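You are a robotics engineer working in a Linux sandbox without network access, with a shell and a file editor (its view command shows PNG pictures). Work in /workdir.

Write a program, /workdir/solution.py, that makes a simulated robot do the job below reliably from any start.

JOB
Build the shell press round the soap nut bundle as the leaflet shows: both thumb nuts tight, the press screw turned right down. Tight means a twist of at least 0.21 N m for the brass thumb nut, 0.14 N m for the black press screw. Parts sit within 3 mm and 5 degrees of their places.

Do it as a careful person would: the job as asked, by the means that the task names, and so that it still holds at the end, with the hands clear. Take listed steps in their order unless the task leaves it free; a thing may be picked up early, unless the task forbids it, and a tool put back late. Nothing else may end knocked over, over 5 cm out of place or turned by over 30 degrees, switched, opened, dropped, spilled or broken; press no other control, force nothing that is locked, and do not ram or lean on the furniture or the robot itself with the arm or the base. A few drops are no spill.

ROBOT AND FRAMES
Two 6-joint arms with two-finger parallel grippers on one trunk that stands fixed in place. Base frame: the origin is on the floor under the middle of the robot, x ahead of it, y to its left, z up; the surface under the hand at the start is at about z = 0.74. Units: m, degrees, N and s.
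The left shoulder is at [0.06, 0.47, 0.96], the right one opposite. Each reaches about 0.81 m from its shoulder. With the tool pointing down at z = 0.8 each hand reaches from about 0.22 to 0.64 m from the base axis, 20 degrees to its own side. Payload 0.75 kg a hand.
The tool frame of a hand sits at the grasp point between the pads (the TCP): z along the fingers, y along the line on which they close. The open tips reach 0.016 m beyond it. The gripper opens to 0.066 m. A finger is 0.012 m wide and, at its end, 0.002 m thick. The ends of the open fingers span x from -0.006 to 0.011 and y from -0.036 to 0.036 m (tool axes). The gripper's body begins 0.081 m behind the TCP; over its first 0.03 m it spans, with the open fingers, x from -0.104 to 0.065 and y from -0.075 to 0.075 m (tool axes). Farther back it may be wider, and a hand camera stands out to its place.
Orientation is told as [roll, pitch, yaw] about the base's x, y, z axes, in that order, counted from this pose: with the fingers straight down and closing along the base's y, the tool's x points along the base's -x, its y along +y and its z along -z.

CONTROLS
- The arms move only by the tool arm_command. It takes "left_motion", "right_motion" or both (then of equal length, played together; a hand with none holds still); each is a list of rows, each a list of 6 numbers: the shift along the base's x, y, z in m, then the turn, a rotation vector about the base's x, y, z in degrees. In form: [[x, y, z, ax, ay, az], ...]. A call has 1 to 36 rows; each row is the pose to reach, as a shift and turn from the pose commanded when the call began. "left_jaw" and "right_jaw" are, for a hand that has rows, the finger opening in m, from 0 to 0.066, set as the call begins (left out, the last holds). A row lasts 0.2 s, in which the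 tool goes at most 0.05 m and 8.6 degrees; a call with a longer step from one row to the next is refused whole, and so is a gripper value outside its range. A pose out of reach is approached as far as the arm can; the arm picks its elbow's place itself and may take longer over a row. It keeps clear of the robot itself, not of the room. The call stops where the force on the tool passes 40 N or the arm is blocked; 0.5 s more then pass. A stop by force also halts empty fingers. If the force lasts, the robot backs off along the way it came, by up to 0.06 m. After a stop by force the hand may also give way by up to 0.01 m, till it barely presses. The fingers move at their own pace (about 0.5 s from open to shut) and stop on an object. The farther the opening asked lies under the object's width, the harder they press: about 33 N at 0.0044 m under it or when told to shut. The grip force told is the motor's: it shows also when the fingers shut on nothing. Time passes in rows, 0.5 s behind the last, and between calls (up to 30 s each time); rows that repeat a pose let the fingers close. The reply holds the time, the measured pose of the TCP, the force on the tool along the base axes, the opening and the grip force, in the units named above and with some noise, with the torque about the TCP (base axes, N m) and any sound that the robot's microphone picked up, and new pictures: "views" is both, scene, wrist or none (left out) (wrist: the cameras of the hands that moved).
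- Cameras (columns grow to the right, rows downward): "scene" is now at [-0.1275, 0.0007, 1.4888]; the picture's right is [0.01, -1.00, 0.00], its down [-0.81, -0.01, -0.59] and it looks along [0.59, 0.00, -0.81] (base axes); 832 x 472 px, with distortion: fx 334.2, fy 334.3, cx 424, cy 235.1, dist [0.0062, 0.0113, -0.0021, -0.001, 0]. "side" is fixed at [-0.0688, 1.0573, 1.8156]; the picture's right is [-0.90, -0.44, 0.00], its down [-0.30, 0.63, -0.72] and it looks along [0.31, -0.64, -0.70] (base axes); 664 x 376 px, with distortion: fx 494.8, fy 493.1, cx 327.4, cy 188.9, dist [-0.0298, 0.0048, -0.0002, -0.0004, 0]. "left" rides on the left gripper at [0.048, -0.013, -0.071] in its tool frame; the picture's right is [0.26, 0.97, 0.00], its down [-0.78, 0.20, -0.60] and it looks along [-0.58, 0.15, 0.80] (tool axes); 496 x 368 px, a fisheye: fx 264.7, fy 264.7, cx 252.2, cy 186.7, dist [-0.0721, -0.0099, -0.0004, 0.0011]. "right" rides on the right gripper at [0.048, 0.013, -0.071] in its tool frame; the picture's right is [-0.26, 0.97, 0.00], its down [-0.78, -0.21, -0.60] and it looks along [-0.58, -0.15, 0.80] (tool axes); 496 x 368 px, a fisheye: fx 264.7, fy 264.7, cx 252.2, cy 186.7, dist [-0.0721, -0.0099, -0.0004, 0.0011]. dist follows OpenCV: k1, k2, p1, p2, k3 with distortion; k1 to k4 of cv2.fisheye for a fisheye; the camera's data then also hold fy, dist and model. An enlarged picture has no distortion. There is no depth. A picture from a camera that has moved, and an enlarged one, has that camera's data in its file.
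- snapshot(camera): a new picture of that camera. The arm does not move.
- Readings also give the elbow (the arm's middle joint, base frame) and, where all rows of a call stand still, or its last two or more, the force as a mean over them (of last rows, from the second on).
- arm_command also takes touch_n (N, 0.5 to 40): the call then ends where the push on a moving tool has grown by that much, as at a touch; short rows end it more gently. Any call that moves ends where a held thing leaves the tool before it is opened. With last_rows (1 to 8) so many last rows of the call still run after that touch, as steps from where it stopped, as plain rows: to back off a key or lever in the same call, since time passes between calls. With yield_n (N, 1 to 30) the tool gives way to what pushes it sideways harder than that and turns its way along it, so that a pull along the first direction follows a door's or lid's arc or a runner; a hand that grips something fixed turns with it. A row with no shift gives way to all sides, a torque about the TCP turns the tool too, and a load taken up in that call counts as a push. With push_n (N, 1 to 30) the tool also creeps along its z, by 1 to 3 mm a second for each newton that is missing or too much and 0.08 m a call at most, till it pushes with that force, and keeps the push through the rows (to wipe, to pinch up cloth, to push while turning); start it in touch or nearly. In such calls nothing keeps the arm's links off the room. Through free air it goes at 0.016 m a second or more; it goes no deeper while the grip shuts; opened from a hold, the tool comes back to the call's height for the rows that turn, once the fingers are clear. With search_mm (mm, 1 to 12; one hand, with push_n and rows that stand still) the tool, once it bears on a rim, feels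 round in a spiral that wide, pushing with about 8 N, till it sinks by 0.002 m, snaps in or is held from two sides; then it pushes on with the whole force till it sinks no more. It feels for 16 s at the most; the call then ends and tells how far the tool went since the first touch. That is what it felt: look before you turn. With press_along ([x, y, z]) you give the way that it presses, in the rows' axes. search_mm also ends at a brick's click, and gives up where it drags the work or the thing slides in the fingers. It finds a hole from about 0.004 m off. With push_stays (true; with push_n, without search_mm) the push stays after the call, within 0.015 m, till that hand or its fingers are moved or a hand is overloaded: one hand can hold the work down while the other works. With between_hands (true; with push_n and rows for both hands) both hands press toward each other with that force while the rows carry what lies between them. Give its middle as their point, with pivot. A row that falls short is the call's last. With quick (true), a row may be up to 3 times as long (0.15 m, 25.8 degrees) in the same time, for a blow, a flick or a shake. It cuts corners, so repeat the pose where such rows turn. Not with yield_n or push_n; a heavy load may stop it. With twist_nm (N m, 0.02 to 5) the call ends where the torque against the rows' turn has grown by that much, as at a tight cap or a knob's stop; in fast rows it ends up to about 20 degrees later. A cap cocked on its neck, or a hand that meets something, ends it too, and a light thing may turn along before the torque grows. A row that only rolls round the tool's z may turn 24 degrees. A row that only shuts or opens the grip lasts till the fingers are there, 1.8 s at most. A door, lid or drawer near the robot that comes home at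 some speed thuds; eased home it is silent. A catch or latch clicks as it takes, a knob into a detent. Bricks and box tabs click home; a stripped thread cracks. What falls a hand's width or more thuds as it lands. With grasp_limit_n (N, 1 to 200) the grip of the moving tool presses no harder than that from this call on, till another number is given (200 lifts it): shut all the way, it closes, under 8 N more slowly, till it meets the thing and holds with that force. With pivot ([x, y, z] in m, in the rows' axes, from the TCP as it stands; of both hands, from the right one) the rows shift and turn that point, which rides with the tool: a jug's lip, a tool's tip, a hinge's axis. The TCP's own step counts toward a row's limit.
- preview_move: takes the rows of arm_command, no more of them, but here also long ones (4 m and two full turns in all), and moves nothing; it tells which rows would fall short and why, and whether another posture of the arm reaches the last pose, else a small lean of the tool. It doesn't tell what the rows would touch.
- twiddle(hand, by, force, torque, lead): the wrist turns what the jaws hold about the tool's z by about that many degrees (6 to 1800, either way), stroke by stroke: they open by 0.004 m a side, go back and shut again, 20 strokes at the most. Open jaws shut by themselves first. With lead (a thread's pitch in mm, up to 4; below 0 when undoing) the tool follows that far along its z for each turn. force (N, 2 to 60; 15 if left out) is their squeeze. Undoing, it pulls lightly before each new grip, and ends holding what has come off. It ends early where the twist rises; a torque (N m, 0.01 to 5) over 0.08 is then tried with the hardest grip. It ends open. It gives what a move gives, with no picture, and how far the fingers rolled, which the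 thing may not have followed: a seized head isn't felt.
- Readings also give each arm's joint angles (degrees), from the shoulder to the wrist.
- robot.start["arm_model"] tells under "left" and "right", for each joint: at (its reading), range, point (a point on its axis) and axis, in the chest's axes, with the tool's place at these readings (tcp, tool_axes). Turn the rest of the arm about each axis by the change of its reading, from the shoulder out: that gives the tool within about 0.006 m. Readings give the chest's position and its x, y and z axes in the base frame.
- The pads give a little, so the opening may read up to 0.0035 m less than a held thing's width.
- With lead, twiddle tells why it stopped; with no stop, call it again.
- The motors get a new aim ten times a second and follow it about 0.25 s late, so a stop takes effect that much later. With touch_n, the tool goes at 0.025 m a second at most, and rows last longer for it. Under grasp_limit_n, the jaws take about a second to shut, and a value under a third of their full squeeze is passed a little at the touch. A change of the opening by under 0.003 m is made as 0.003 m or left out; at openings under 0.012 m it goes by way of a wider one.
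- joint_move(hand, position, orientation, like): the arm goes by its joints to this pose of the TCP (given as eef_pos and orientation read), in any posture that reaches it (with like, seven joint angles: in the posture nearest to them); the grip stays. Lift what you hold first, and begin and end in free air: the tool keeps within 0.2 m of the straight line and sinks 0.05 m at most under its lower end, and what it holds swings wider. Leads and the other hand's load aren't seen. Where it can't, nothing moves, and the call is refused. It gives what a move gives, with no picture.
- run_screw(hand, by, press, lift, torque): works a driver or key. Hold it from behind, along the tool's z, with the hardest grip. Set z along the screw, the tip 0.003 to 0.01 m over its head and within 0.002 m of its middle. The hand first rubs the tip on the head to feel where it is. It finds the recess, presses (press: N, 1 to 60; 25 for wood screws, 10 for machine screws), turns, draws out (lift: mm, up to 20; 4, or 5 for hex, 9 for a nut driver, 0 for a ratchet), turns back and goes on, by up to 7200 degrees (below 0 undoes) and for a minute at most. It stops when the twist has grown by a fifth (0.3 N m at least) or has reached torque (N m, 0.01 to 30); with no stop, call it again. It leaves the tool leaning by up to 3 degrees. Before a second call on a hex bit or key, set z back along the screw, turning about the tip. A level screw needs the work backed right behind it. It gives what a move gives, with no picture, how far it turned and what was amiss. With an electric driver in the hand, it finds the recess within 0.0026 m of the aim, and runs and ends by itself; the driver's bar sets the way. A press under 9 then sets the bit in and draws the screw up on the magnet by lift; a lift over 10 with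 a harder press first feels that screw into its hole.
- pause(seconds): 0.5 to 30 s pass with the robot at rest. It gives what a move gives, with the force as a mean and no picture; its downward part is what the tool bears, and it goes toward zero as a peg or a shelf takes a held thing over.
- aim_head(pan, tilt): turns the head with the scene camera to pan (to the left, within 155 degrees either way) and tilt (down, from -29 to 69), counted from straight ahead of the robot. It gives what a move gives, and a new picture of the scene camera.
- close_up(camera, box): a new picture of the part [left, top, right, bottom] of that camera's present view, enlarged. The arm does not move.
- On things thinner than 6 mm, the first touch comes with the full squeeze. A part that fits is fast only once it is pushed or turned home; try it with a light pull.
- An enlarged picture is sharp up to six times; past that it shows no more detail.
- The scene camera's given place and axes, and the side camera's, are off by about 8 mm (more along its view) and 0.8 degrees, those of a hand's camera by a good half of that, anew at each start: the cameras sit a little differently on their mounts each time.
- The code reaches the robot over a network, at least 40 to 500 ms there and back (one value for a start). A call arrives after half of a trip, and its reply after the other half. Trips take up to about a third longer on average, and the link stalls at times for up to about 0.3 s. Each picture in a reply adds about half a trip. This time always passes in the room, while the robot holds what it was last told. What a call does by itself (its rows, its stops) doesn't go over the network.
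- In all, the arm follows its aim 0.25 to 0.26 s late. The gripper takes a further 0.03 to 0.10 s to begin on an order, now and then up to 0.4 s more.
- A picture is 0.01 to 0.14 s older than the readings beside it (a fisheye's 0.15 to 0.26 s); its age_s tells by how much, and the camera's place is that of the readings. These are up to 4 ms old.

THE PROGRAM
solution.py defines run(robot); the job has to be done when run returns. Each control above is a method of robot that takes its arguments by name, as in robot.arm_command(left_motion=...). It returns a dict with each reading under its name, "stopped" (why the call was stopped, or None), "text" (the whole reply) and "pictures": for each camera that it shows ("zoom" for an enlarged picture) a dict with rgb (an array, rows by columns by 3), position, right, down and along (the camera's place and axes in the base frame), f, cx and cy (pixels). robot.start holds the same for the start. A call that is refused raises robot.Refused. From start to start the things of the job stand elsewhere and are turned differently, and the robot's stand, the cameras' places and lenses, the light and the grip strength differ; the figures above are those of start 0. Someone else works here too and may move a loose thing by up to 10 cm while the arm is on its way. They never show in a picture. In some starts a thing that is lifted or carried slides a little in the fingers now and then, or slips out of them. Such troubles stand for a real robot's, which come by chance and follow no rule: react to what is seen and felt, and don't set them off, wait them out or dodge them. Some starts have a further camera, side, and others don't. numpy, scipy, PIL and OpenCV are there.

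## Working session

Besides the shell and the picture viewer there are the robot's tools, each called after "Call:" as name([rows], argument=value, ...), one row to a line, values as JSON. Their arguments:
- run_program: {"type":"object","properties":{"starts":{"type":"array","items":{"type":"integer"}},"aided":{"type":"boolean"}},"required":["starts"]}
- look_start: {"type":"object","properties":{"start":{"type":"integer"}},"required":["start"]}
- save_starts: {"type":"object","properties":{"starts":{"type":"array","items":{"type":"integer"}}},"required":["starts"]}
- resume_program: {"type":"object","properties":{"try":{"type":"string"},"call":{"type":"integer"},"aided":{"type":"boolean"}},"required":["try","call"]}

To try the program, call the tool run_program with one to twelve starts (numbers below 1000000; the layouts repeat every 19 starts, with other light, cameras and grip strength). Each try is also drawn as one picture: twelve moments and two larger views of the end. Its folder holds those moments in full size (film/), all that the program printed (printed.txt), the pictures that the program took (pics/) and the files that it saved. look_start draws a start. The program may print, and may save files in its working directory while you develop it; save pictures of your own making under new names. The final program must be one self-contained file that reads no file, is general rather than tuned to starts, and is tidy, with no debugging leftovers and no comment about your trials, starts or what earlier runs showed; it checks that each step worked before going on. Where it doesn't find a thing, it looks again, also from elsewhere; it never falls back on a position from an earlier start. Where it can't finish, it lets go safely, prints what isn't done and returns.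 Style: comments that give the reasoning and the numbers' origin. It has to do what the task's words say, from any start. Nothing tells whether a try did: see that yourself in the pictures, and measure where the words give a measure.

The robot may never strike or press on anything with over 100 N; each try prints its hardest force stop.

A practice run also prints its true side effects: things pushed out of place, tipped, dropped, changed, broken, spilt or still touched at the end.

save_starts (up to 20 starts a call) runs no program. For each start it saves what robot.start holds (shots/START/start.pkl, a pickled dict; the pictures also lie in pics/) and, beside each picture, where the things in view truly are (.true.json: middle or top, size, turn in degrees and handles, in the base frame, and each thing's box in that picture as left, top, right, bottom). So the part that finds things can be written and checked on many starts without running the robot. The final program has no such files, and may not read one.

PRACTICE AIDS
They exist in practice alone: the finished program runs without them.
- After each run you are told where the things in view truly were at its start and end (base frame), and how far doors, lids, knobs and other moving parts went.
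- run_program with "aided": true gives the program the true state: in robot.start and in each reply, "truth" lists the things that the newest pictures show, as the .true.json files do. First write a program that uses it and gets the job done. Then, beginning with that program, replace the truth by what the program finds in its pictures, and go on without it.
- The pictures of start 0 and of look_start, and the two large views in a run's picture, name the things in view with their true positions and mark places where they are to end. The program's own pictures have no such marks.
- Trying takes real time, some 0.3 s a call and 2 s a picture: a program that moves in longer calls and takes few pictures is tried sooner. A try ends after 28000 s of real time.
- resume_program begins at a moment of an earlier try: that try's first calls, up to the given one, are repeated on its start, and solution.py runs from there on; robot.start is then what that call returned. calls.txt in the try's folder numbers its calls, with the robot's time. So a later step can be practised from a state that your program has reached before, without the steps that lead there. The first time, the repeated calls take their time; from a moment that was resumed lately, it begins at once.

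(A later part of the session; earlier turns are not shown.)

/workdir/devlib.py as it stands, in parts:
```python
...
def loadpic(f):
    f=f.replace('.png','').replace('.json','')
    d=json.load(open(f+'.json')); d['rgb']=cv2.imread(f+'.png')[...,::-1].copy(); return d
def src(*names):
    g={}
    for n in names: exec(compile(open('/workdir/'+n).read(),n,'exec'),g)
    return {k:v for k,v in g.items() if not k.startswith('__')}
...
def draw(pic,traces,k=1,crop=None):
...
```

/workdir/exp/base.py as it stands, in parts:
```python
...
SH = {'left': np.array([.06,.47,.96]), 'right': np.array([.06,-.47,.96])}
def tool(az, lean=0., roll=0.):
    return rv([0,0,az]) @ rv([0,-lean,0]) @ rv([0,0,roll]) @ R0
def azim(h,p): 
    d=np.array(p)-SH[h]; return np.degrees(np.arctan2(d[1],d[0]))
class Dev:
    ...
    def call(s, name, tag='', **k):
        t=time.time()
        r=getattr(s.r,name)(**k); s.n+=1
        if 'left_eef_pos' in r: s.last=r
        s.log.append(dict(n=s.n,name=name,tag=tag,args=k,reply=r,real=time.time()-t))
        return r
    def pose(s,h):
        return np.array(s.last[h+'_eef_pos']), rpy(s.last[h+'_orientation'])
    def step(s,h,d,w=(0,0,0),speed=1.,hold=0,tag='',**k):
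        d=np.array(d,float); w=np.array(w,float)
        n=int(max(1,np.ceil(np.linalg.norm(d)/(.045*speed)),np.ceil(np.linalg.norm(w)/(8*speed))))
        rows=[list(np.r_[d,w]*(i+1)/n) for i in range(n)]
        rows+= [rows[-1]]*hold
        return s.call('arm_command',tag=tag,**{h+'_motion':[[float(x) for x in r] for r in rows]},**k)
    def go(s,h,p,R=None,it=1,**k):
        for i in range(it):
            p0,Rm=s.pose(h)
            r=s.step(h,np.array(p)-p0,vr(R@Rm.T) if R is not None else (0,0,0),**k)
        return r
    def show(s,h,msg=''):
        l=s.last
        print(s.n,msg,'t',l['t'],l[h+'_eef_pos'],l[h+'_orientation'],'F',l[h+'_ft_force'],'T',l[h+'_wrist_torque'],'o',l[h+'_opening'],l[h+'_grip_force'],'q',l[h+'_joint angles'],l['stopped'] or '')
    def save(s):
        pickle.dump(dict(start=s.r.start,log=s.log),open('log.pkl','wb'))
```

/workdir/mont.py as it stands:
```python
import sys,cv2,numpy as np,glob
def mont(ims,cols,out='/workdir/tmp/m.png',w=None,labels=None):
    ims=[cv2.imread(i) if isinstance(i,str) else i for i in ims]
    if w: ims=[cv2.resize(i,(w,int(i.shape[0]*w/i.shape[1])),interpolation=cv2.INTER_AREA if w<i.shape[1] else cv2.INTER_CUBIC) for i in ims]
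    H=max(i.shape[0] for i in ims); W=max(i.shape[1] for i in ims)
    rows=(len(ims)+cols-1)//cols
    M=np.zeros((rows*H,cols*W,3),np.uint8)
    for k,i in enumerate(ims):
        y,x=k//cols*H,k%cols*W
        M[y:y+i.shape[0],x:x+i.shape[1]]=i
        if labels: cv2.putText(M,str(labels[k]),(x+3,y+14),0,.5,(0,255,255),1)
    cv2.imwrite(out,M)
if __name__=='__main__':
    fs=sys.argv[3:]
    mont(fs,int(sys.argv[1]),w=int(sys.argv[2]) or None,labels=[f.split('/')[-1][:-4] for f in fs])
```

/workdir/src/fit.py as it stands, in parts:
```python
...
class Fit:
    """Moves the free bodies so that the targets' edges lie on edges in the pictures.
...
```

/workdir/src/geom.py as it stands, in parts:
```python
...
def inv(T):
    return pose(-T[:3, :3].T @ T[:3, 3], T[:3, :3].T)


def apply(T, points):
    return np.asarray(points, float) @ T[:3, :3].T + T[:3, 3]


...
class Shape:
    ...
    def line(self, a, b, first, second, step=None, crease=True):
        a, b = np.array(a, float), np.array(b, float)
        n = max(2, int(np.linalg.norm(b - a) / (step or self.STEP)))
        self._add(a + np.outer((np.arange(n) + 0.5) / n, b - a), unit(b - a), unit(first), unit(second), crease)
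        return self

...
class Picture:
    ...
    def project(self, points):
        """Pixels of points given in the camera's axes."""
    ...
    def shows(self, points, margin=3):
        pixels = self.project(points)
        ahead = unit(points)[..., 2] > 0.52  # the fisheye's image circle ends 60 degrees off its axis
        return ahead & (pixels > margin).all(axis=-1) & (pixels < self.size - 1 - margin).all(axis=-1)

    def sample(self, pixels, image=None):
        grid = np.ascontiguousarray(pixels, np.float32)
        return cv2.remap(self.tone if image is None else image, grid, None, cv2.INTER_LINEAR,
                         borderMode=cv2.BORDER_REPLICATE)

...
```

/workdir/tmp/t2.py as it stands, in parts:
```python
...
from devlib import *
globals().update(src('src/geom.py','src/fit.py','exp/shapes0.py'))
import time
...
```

View /workdir/tmp/m.png

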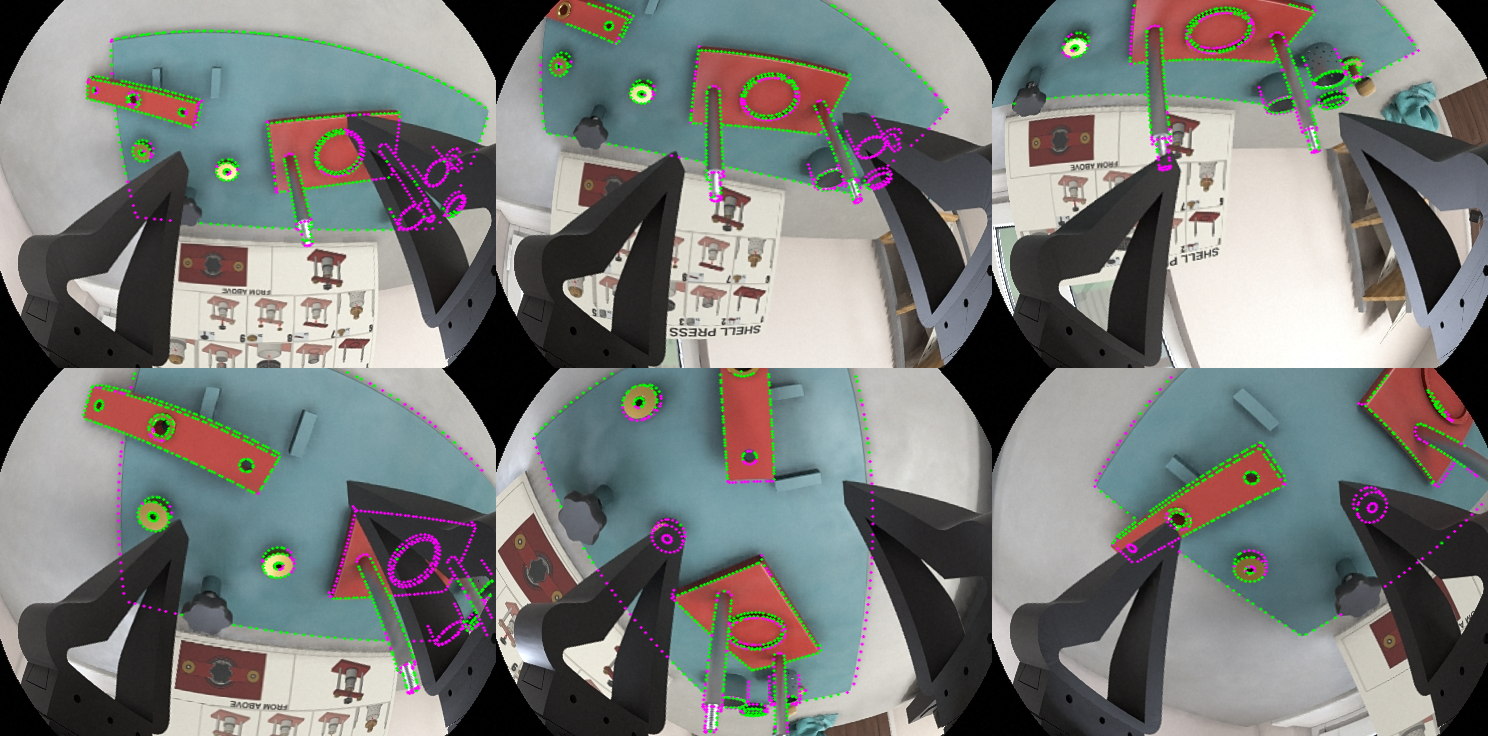

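```bash
cd /workdir; cat >> exp/base.py <<'EOF'
def zoom_at(D,cam,pic,P,half,tag=''):
    d=np.array(P)-pic['position']; c=np.array([d@pic['right'],d@pic['down'],d@pic['along']])
    r=np.hypot(c[0],c[1]); a=np.arctan2(r,c[2])
    k=a*(1-0.0721*a*a) if pic.get('model')=='fisheye' else np.tan(a)
    u=pic['cx']+pic['f']*k*c[0]/r; v=pic['cy']+pic['f']*k*c[1]/r
    h=half*pic['f']/np.linalg.norm(d)
    H,W=pic['rgb'].shape[:2]
    box=[int(max(0,u-h)),int(max(0,v-h)),int(min(W,u+h)),int(min(H,v+h))]
    return D.call('close_up',camera=cam,box=box,tag=tag)
EOF
cat > exp/e2.py <<'EOF'
def run(robot):
    D=Dev(robot)
    T={}
    for t in robot.start['truth']: T.setdefault(t['name'],[]).append(t)
    D.go('right',[0.25,-0.5,1.05],tool(0)); D.go('left',[0.25,0.5,1.05],tool(0))
    sp=D.call('aim_head',pan=0,tilt=50)['pictures']['scene']
    for y in (0.25,0.1,-0.05,-0.22): zoom_at(D,'scene',sp,[0.53,y,0.78],0.12,'map')
    for h,names in (('left',['wooden ram','brown soap nut bundle','black sieve plate','press basket']),('right',['red press bridge','brass thumb nut','black press screw'])):
        for n in names:
            P=np.array(T[n][-1]['centre'])
            az=azim(h,P)
            far=np.linalg.norm((P-SH[h])[:2])
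            for lean,roll,back in ((max(0,(far-0.54)*400),0,0.0),(max(0,(far-0.54)*400),50 if h=='right' else -50,0),(40,0,0.05)):
                R=tool(az,lean,roll)
                p=P+np.array([0,0,0.085])+R[:,0]*np.array([1,1,0])*(0.04+back+lean*0.001)
                D.go(h,[*D.pose(h)[0][:2],0.96])
                D.go(h,[*p[:2],0.96],R); D.go(h,p,R)
                pic=D.call('snapshot',camera=h,tag=n)['pictures'][h]
                zoom_at(D,h,pic,P,0.045,n)
        D.go(h,[*D.pose(h)[0][:2],0.98])
        if h=='left': D.go('left',[0.25,0.5,1.05],tool(0))
    h='right'
    for P in ([0.42,-0.10,0.96],):
        for az,lean in ((45,20),(45,40),(10,20)):
            D.go(h,P,tool(az,lean),it=2); pic=D.call('snapshot',camera=h,tag='frame')['pictures'][h]
            zoom_at(D,h,pic,[0.545,0.02,0.765],0.06,'frame'); zoom_at(D,h,pic,[0.545,-0.046,0.885],0.025,'frame')
    D.go(h,[0.3,-0.2,0.95],tool(20,-20),it=2); D.call('snapshot',camera=h,tag='edge')
    for az,lean,roll in ((0,0,0),(0,0,90),(60,70,0),(90,80,90),(90,80,0),(90,80,-90)):
        D.go(h,[0.25,-0.02,1.08],tool(az,lean,roll),it=2); D.show(h)
        p,R=D.pose(h)
        zoom_at(D,'scene',sp,p-R[:,2]*0.06,0.11,'grip')
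    D.save()
    # frame
    D.go(h,[0.35,-0.15,1.0],tool(35,45),it=2)
    post=np.array([0.545,-0.046,0.83])
    R=tool(35,45)
    D.go(h,post+[-0.08,-0.056,0.05],R,it=2); D.go(h,post+[-0.05,-0.035,0.0],R,it=2); D.go(h,post,R,it=2); D.show(h,'at post')
    D.call('snapshot',camera=h,tag='post')
    D.step(h,[0,0,0],hold=4,right_jaw=0.); D.show(h,'shut')
    def fr(): 
        r=D.call('snapshot',camera='scene'); print('    ',[ (t['centre'],t['yaw'],t['tilt']) for t in r['truth'] if 'frame' in t['name']])
    for i in range(4):
        D.step(h,[-0.012,-0.008,0],hold=3); D.show(h,'drag'); fr()
    for i in range(6):
        D.step(h,[0,0,0.01],hold=3); D.show(h,'lift'); fr()
    for i in range(6):
        D.step(h,[0,0,-0.01],hold=3); D.show(h,'down')
    D.step(h,[0,0,0],hold=4,right_jaw=0.05); fr()
    D.step(h,[-0.05,-0.035,0.05])
    D.save()
EOF
cat exp/base.py exp/e2.py > solution.py
```

```text
(no output)
```

Call:
run_program(starts=[9], aided=true)

```text
start 9: the program ran to its end; ended at 172 s after 190 calls; force stops 0; side effects: none; picture: runs/004_start9/film.png
truly, at the start (base frame, m): red press frame middle [0.545, 0.02, 0.823], turned -90.0 degrees; drip cup middle [0.658, 0.099, 0.77], turned 179.0 degrees; black sieve plate middle [0.639, 0.318, 0.756], turned 44.0 degrees; press basket middle [0.632, 0.174, 0.772], turned -79.0 degrees; brown soap nut bundle middle [0.487, 0.226, 0.763], turned -64.0 degrees; wooden ram middle [0.402, 0.17, 0.763], turned 178.0 degrees; red press bridge middle [0.445, -0.18, 0.765], turned -90.0 degrees; brass thumb nut middle [0.497, -0.147, 0.755], turned -150.0 degrees; brass thumb nut middle [0.508, -0.251, 0.755], turned 87.0 degrees; black press screw middle [0.578, -0.166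, 0.773], turned 52.0 degrees; teal parts board middle [0.53, 0.02, 0.755], turned -90.0 degrees
truly, at the end (base frame, m): red press frame middle [0.513, -0.025, 0.823], turned -109.0 degrees; drip cup middle [0.658, 0.099, 0.77], turned 179.0 degrees; black sieve plate middle [0.639, 0.318, 0.756], turned 44.0 degrees; press basket middle [0.632, 0.174, 0.772], turned -80.0 degrees; brown soap nut bundle middle [0.487, 0.226, 0.763], turned -64.0 degrees; wooden ram middle [0.402, 0.17, 0.763], turned 178.0 degrees; red press bridge middle [0.445, -0.182, 0.765], turned -90.0 degrees; brass thumb nut middle [0.497, -0.147, 0.755], turned -150.0 degrees; brass thumb nut middle [0.508, -0.251, 0.755], turned 87.0 degrees; black press screw middle [0.578, -0.166, 0.773], turned 51.0 degrees; teal parts board middle [0.53, 0.02, 0.755], turned -90.0 degrees; shell press leaflet middle [0.802, 0.029, 0.873], turned -89.0 degrees; teal t-shirt middle [0.511, 0.593, 0.772], its own corners (two of the hem, then the upper outer ends) [[0.515, 0.514, 0.741], [0.507, 0.586, 0.741], [0.609, 0.642, 0.741], [0.434, 0.538, 0.741]], the middle of its top edge [0.534, 0.677, 0.745], 20% lying open
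02, 0.823], -102.0, 0)]
168 drag t 151.6 [0.499, -0.0677, 0.8286] [1.7, -45.6, 33.5] F [11.7, 14.6, -0.9] T [0.1, -0.06, -0.21] o 0.0129 32.2 q [44.6, 36.8, 0.0, 94.1, -57.7, 7.4, 65.1] 
     [([0.52, -0.008, 0.823], -106.0, 0)]
170 lift t 153.1 [0.4961, -0.0701, 0.829] [1.0, -44.7, 34.4] F [11.3, 12.8, -5.2] T [0.19, -0.17, 0.02] o 0.0125 32.2 q [44.6, 36.2, 0.0, 94.5, -50.7, 7.9, 57.6] 
     [([0.517, -0.012, 0.823], -108.0, 0)]
172 lift t 154.6 [0.4938, -0.0719, 0.8304] [0.5, -43.6, 34.9] F [10.2, 12.9, -7.3] T [0.21, -0.16, 0.07] o 0.0114 31.9 q [44.6, 35.7, 0.0, 94.6, -43.9, 8.9, 50.6] 
     [([0.515, -0.015, 0.823], -109.0, 0)]
174 lift t 156.1 [0.491, -0.0739, 0.8305] [0.3, -42.6, 34.8] F [10.2, 12.9, -11.5] T [0.17, -0.24, 0.01] o 0.0114 32.3 q [44.7, 35.3, 0.0, 94.7, -39.2, 10.1, 46.1] 
     [([0.512, -0.018, 0.823], -110.0, 0)]
176 lift t 157.6 [0.4889, -0.0757, 0.8308] [0.2, -41.5, 34.8] F [11.1, 13.2, -14.1] T [0.26, -0.22, 0.01] o 0.0114 32.1 q [44.8, 35.0, 0.0, 94.7, -34.7, 11.2, 41.6] 
     [([0.511, -0.02, 0.823], -111.0, 0)]
178 lift t 159.1 [0.488, -0.0763, 0.8309] [0.0, -40.6, 34.9] F [13.0, 16.2, -15.9] T [0.27, -0.18, 0.11] o 0.011 32.4 q [44.8, 34.9, 0.0, 94.3, -31.1, 12.4, 37.9] 
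     [([0.51, -0.021, 0.823], -112.0, 0)]
180 lift t 160.6 [0.4868, -0.0774, 0.831] [-0.2, -39.5, 35.1] F [13.9, 17.2, -19.5] T [0.27, -0.17, 0.05] o 0.011 31.8 q [44.8, 34.8, 0.0, 93.8, -27.4, 13.9, 34.3] 
     [([0.509, -0.022, 0.823], -112.0, 0)]
182 down t 162.1 [0.4865, -0.0774, 0.8309] [-0.4, -39.9, 35.0] F [9.2, 12.7, -12.8] T [-0.08, 0.07, -0.2] o 0.011 32.1 q [44.9, 34.7, 0.0, 94.2, -30.1, 13.5, 37.0] 
183 down t 163.5 [0.4863, -0.0774, 0.8308] [-0.3, -40.7, 35.0] F [3.2, 6.8, -8.6] T [-0.07, 0.09, -0.08] o 0.011 31.8 q [45.0, 34.6, 0.0, 94.9, -33.6, 12.4, 40.5] 
184 down t 164.8 [0.4879, -0.0778, 0.8313] [-0.3, -41.7, 34.9] F [1.9, 5.2, -7.7] T [-0.03, 0.04, -0.12] o 0.011 32.2 q [44.9, 34.6, 0.0, 95.4, -38.0, 11.2, 44.9] 
185 down t 166.2 [0.4911, -0.0787, 0.8327] [-0.1, -42.8, 34.5] F [-1.6, 0.7, -9.6] T [-0.03, 0.02, -0.1] o 0.0106 32.2 q [44.6, 34.6, 0.0, 95.7, -43.4, 10.3, 50.4] 
186 down t 167.6 [0.4949, -0.0793, 0.832] [-0.1, -43.7, 34.2] F [-6.9, -5.6, 0.5] T [-0.1, 0.1, -0.09] o 0.0103 32.0 q [44.3, 34.9, 0.0, 95.7, -49.0, 9.4, 55.9] 
187 down t 169.0 [0.4966, -0.0788, 0.8313] [0.1, -44.7, 33.9] F [-11.6, -9.5, 8.1] T [-0.22, 0.14, -0.15] o 0.0099 31.8 q [44.3, 35.2, 0.0, 95.9, -57.0, 8.5, 64.0] 
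     [([0.513, -0.025, 0.823], -109.0, 0)]
```

```bash
cd /workdir; d=$(ls -d runs/* | tail -1); cut -c1-200 $d/printed.txt | sed 's/ q \[.*\]//' | head -24; python3 - <<EOF
from devlib import *
L=pickle.load(open('$d/log.pkl','rb'))
g=[l['reply']['pictures']['zoom']['rgb'][...,::-1] for l in L['log'] if l['tag']=='grip']
mont([x[:,130:700] for x in g],3)
EOF
```

```text
135  t 121.1 [0.2514, -0.0205, 1.0813] [-0.1, -0.4, -0.2] F [-3.5, -7.1, -3.2] T [0.02, -0.03, -0.01] o 0.0661 0.1 
138  t 125.0 [0.2524, -0.0178, 1.0722] [0.5, 0.9, 89.9] F [4.1, 9.9, 4.8] T [-0.1, 0.05, -0.02] o 0.0661 0.0 
141  t 128.7 [0.2486, -0.0191, 1.0818] [-1.9, -70.2, 62.3] F [1.1, 3.9, -0.8] T [0.03, -0.01, -0.14] o 0.0661 0.1 
144  t 131.0 [0.2489, -0.0211, 1.085] [-63.7, -61.9, 132.6] F [-1.5, 3.1, 1.5] T [-0.02, 0.37, -0.15] o 0.0661 0.1 
147  t 132.7 [0.2468, -0.0205, 1.0841] [-63.5, -62.0, 132.7] F [-0.7, 1.6, 0.7] T [0.03, 0.22, -0.1] o 0.0661 0.1 
150  t 134.5 [0.2435, -0.0208, 1.076] [-41.5, -69.6, 110.2] F [-2.9, 1.3, -2.4] T [0.16, 0.36, -0.21] o 0.0661 0.1 
159 at post t 143.2 [0.545, -0.0452, 0.8285] [0.6, -45.0, 34.5] F [-3.3, -3.7, 1.8] T [0.13, -0.06, 0.05] o 0.0661 0.0 
161 shut t 145.7 [0.5446, -0.0432, 0.8301] [0.3, -45.0, 34.6] F [-3.0, -3.6, 2.2] T [0.0, 0.05, 0.09] o 0.0133 31.9 
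162 drag t 147.1 [0.5384, -0.0462, 0.8302] [1.5, -46.0, 33.4] F [14.0, 15.5, 2.1] T [0.07, -0.09, -0.18] o 0.0133 32.1 
     [([0.542, 0.017, 0.823], -92.0, 0)]
164 drag t 148.6 [0.5241, -0.0516, 0.8298] [1.9, -45.9, 33.2] F [14.7, 17.8, -0.5] T [0.08, -0.06, -0.25] o 0.0133 32.2 
     [([0.534, 0.011, 0.823], -98.0, 0)]
166 drag t 150.1 [0.5109, -0.0589, 0.8293] [1.5, -45.7, 33.8] F [12.6, 15.3, -1.6] T [0.09, -0.08, -0.19] o 0.0129 32.6 
     [([0.526, 0.002, 0.823], -102.0, 0)]
168 drag t 151.6 [0.499, -0.0677, 0.8286] [1.7, -45.6, 33.5] F [11.7, 14.6, -0.9] T [0.1, -0.06, -0.21] o 0.0129 32.2 
     [([0.52, -0.008, 0.823], -106.0, 0)]
170 lift t 153.1 [0.4961, -0.0701, 0.829] [1.0, -44.7, 34.4] F [11.3, 12.8, -5.2] T [0.19, -0.17, 0.02] o 0.0125 32.2 
     [([0.517, -0.012, 0.823], -108.0, 0)]
172 lift t 154.6 [0.4938, -0.0719, 0.8304] [0.5, -43.6, 34.9] F [10.2, 12.9, -7.3] T [0.21, -0.16, 0.07] o 0.0114 31.9 
     [([0.515, -0.015, 0.823], -109.0, 0)]
174 lift t 156.1 [0.491, -0.0739, 0.8305] [0.3, -42.6, 34.8] F [10.2, 12.9, -11.5] T [0.17, -0.24, 0.01] o 0.0114 32.3 
     [([0.512, -0.018, 0.823], -110.0, 0)]
176 lift t 157.6 [0.4889, -0.0757, 0.8308] [0.2, -41.5, 34.8] F [11.1, 13.2, -14.1] T [0.26, -0.22, 0.01] o 0.0114 32.1 
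     [([0.511, -0.02, 0.823], -111.0, 0)]
```

View /workdir/tmp/m.png

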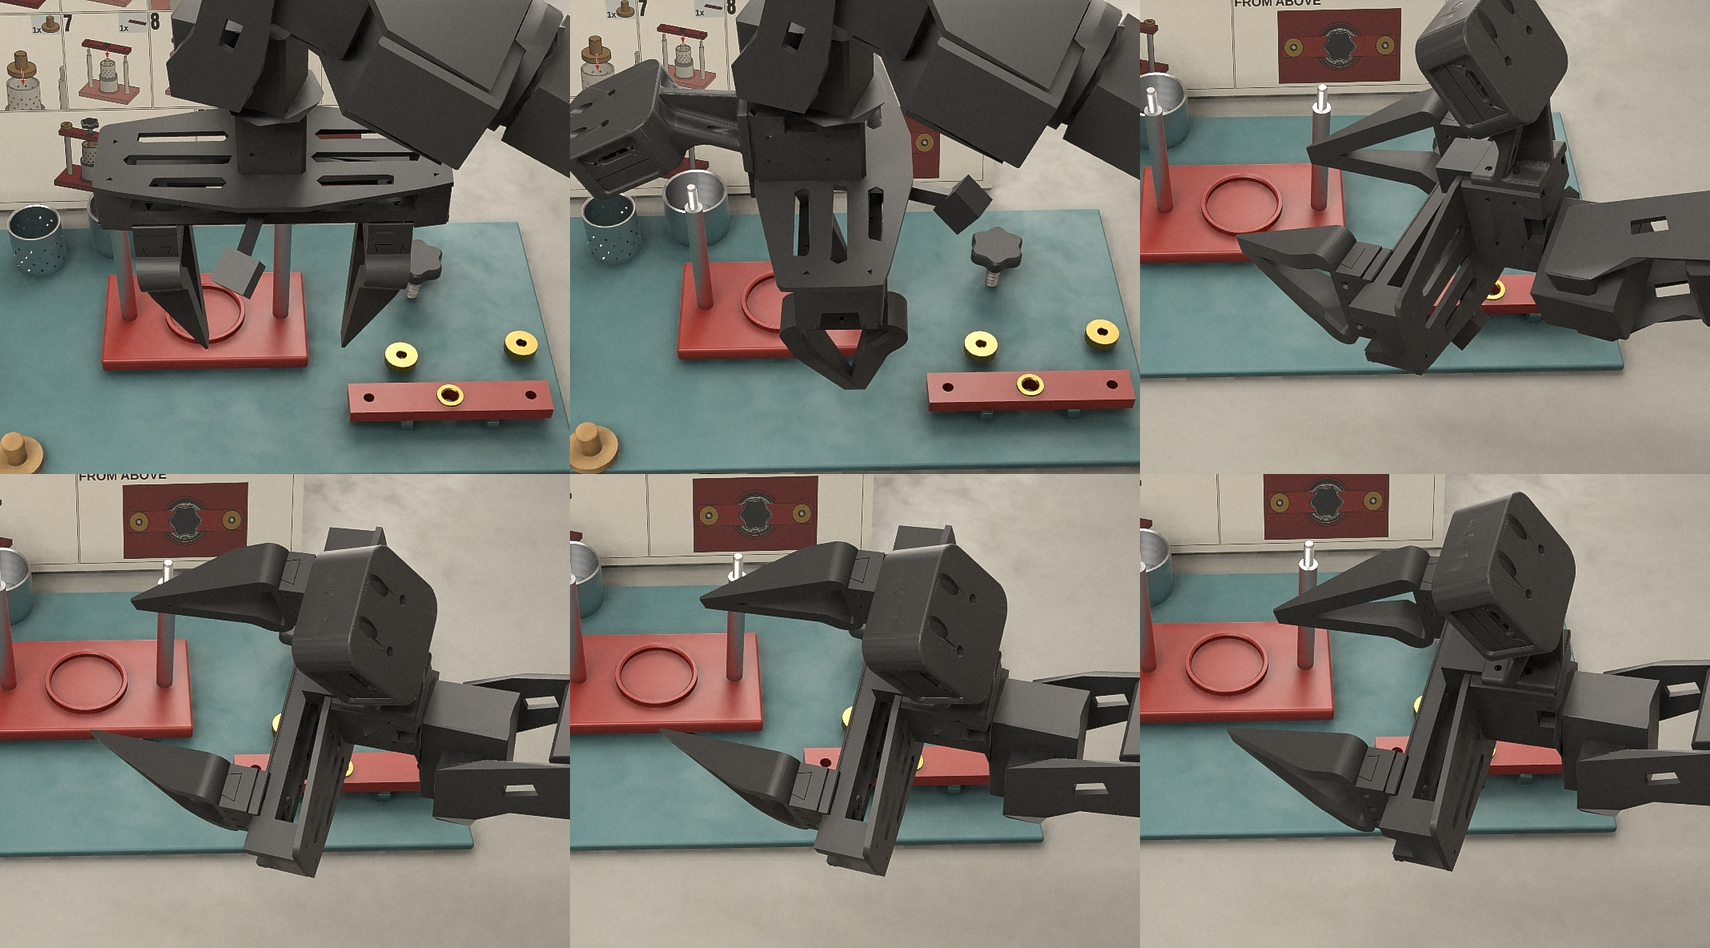

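```bash
cd /workdir
python3 - <<'EOF'
from devlib import *
globals().update(src('src/geom.py'))
L=pickle.load(open('runs/004_start9/log.pkl','rb'))
e=[l['reply']['pictures']['right'] for l in L['log'] if l['tag']=='edge'][0]
def ortho(d,z,x0=0.1,x1=0.9,y0=-0.6,y1=0.6,s=600):
    p=Picture(d)
    X,Y=np.meshgrid(np.arange(x1,x0,-1/s),np.arange(y1,y0,-1/s),indexing='ij')
    P=apply(inv(p.told),np.stack([X,Y,0*X+z],-1))
    im=p.sample(p.project(P),p.rgb)*p.shows(P)[...,None].astype(np.uint8)
    im=np.ascontiguousarray(im[...,::-1])
    for x in np.arange(0.1,0.9,.1): cv2.line(im,(0,int((x1-x)*s)),(40,int((x1-x)*s)),(0,255,255),1); cv2.putText(im,'%.1f'%x,(42,int((x1-x)*s)+4),0,.4,(0,255,255))
    return im
side=L['start']['pictures']['side']
mont([ortho(e,0.74),ortho(L['log'][2]['reply']['pictures']['scene'],0.74),ortho(side,0.74),np.ascontiguousarray(side['rgb'][...,::-1])],2)
z=[l['reply']['pictures']['zoom']['rgb'][...,::-1] for l in L['log'] if l['name']=='close_up' and l['tag'] not in('grip','map')]
print(len(z))
mont([z[i] for i in (0,2,3,5,6,8,9,11,12,15,17,18,19,20,22)],5,out='tmp/m2.png',w=330)
EOF
```

```text
27
```

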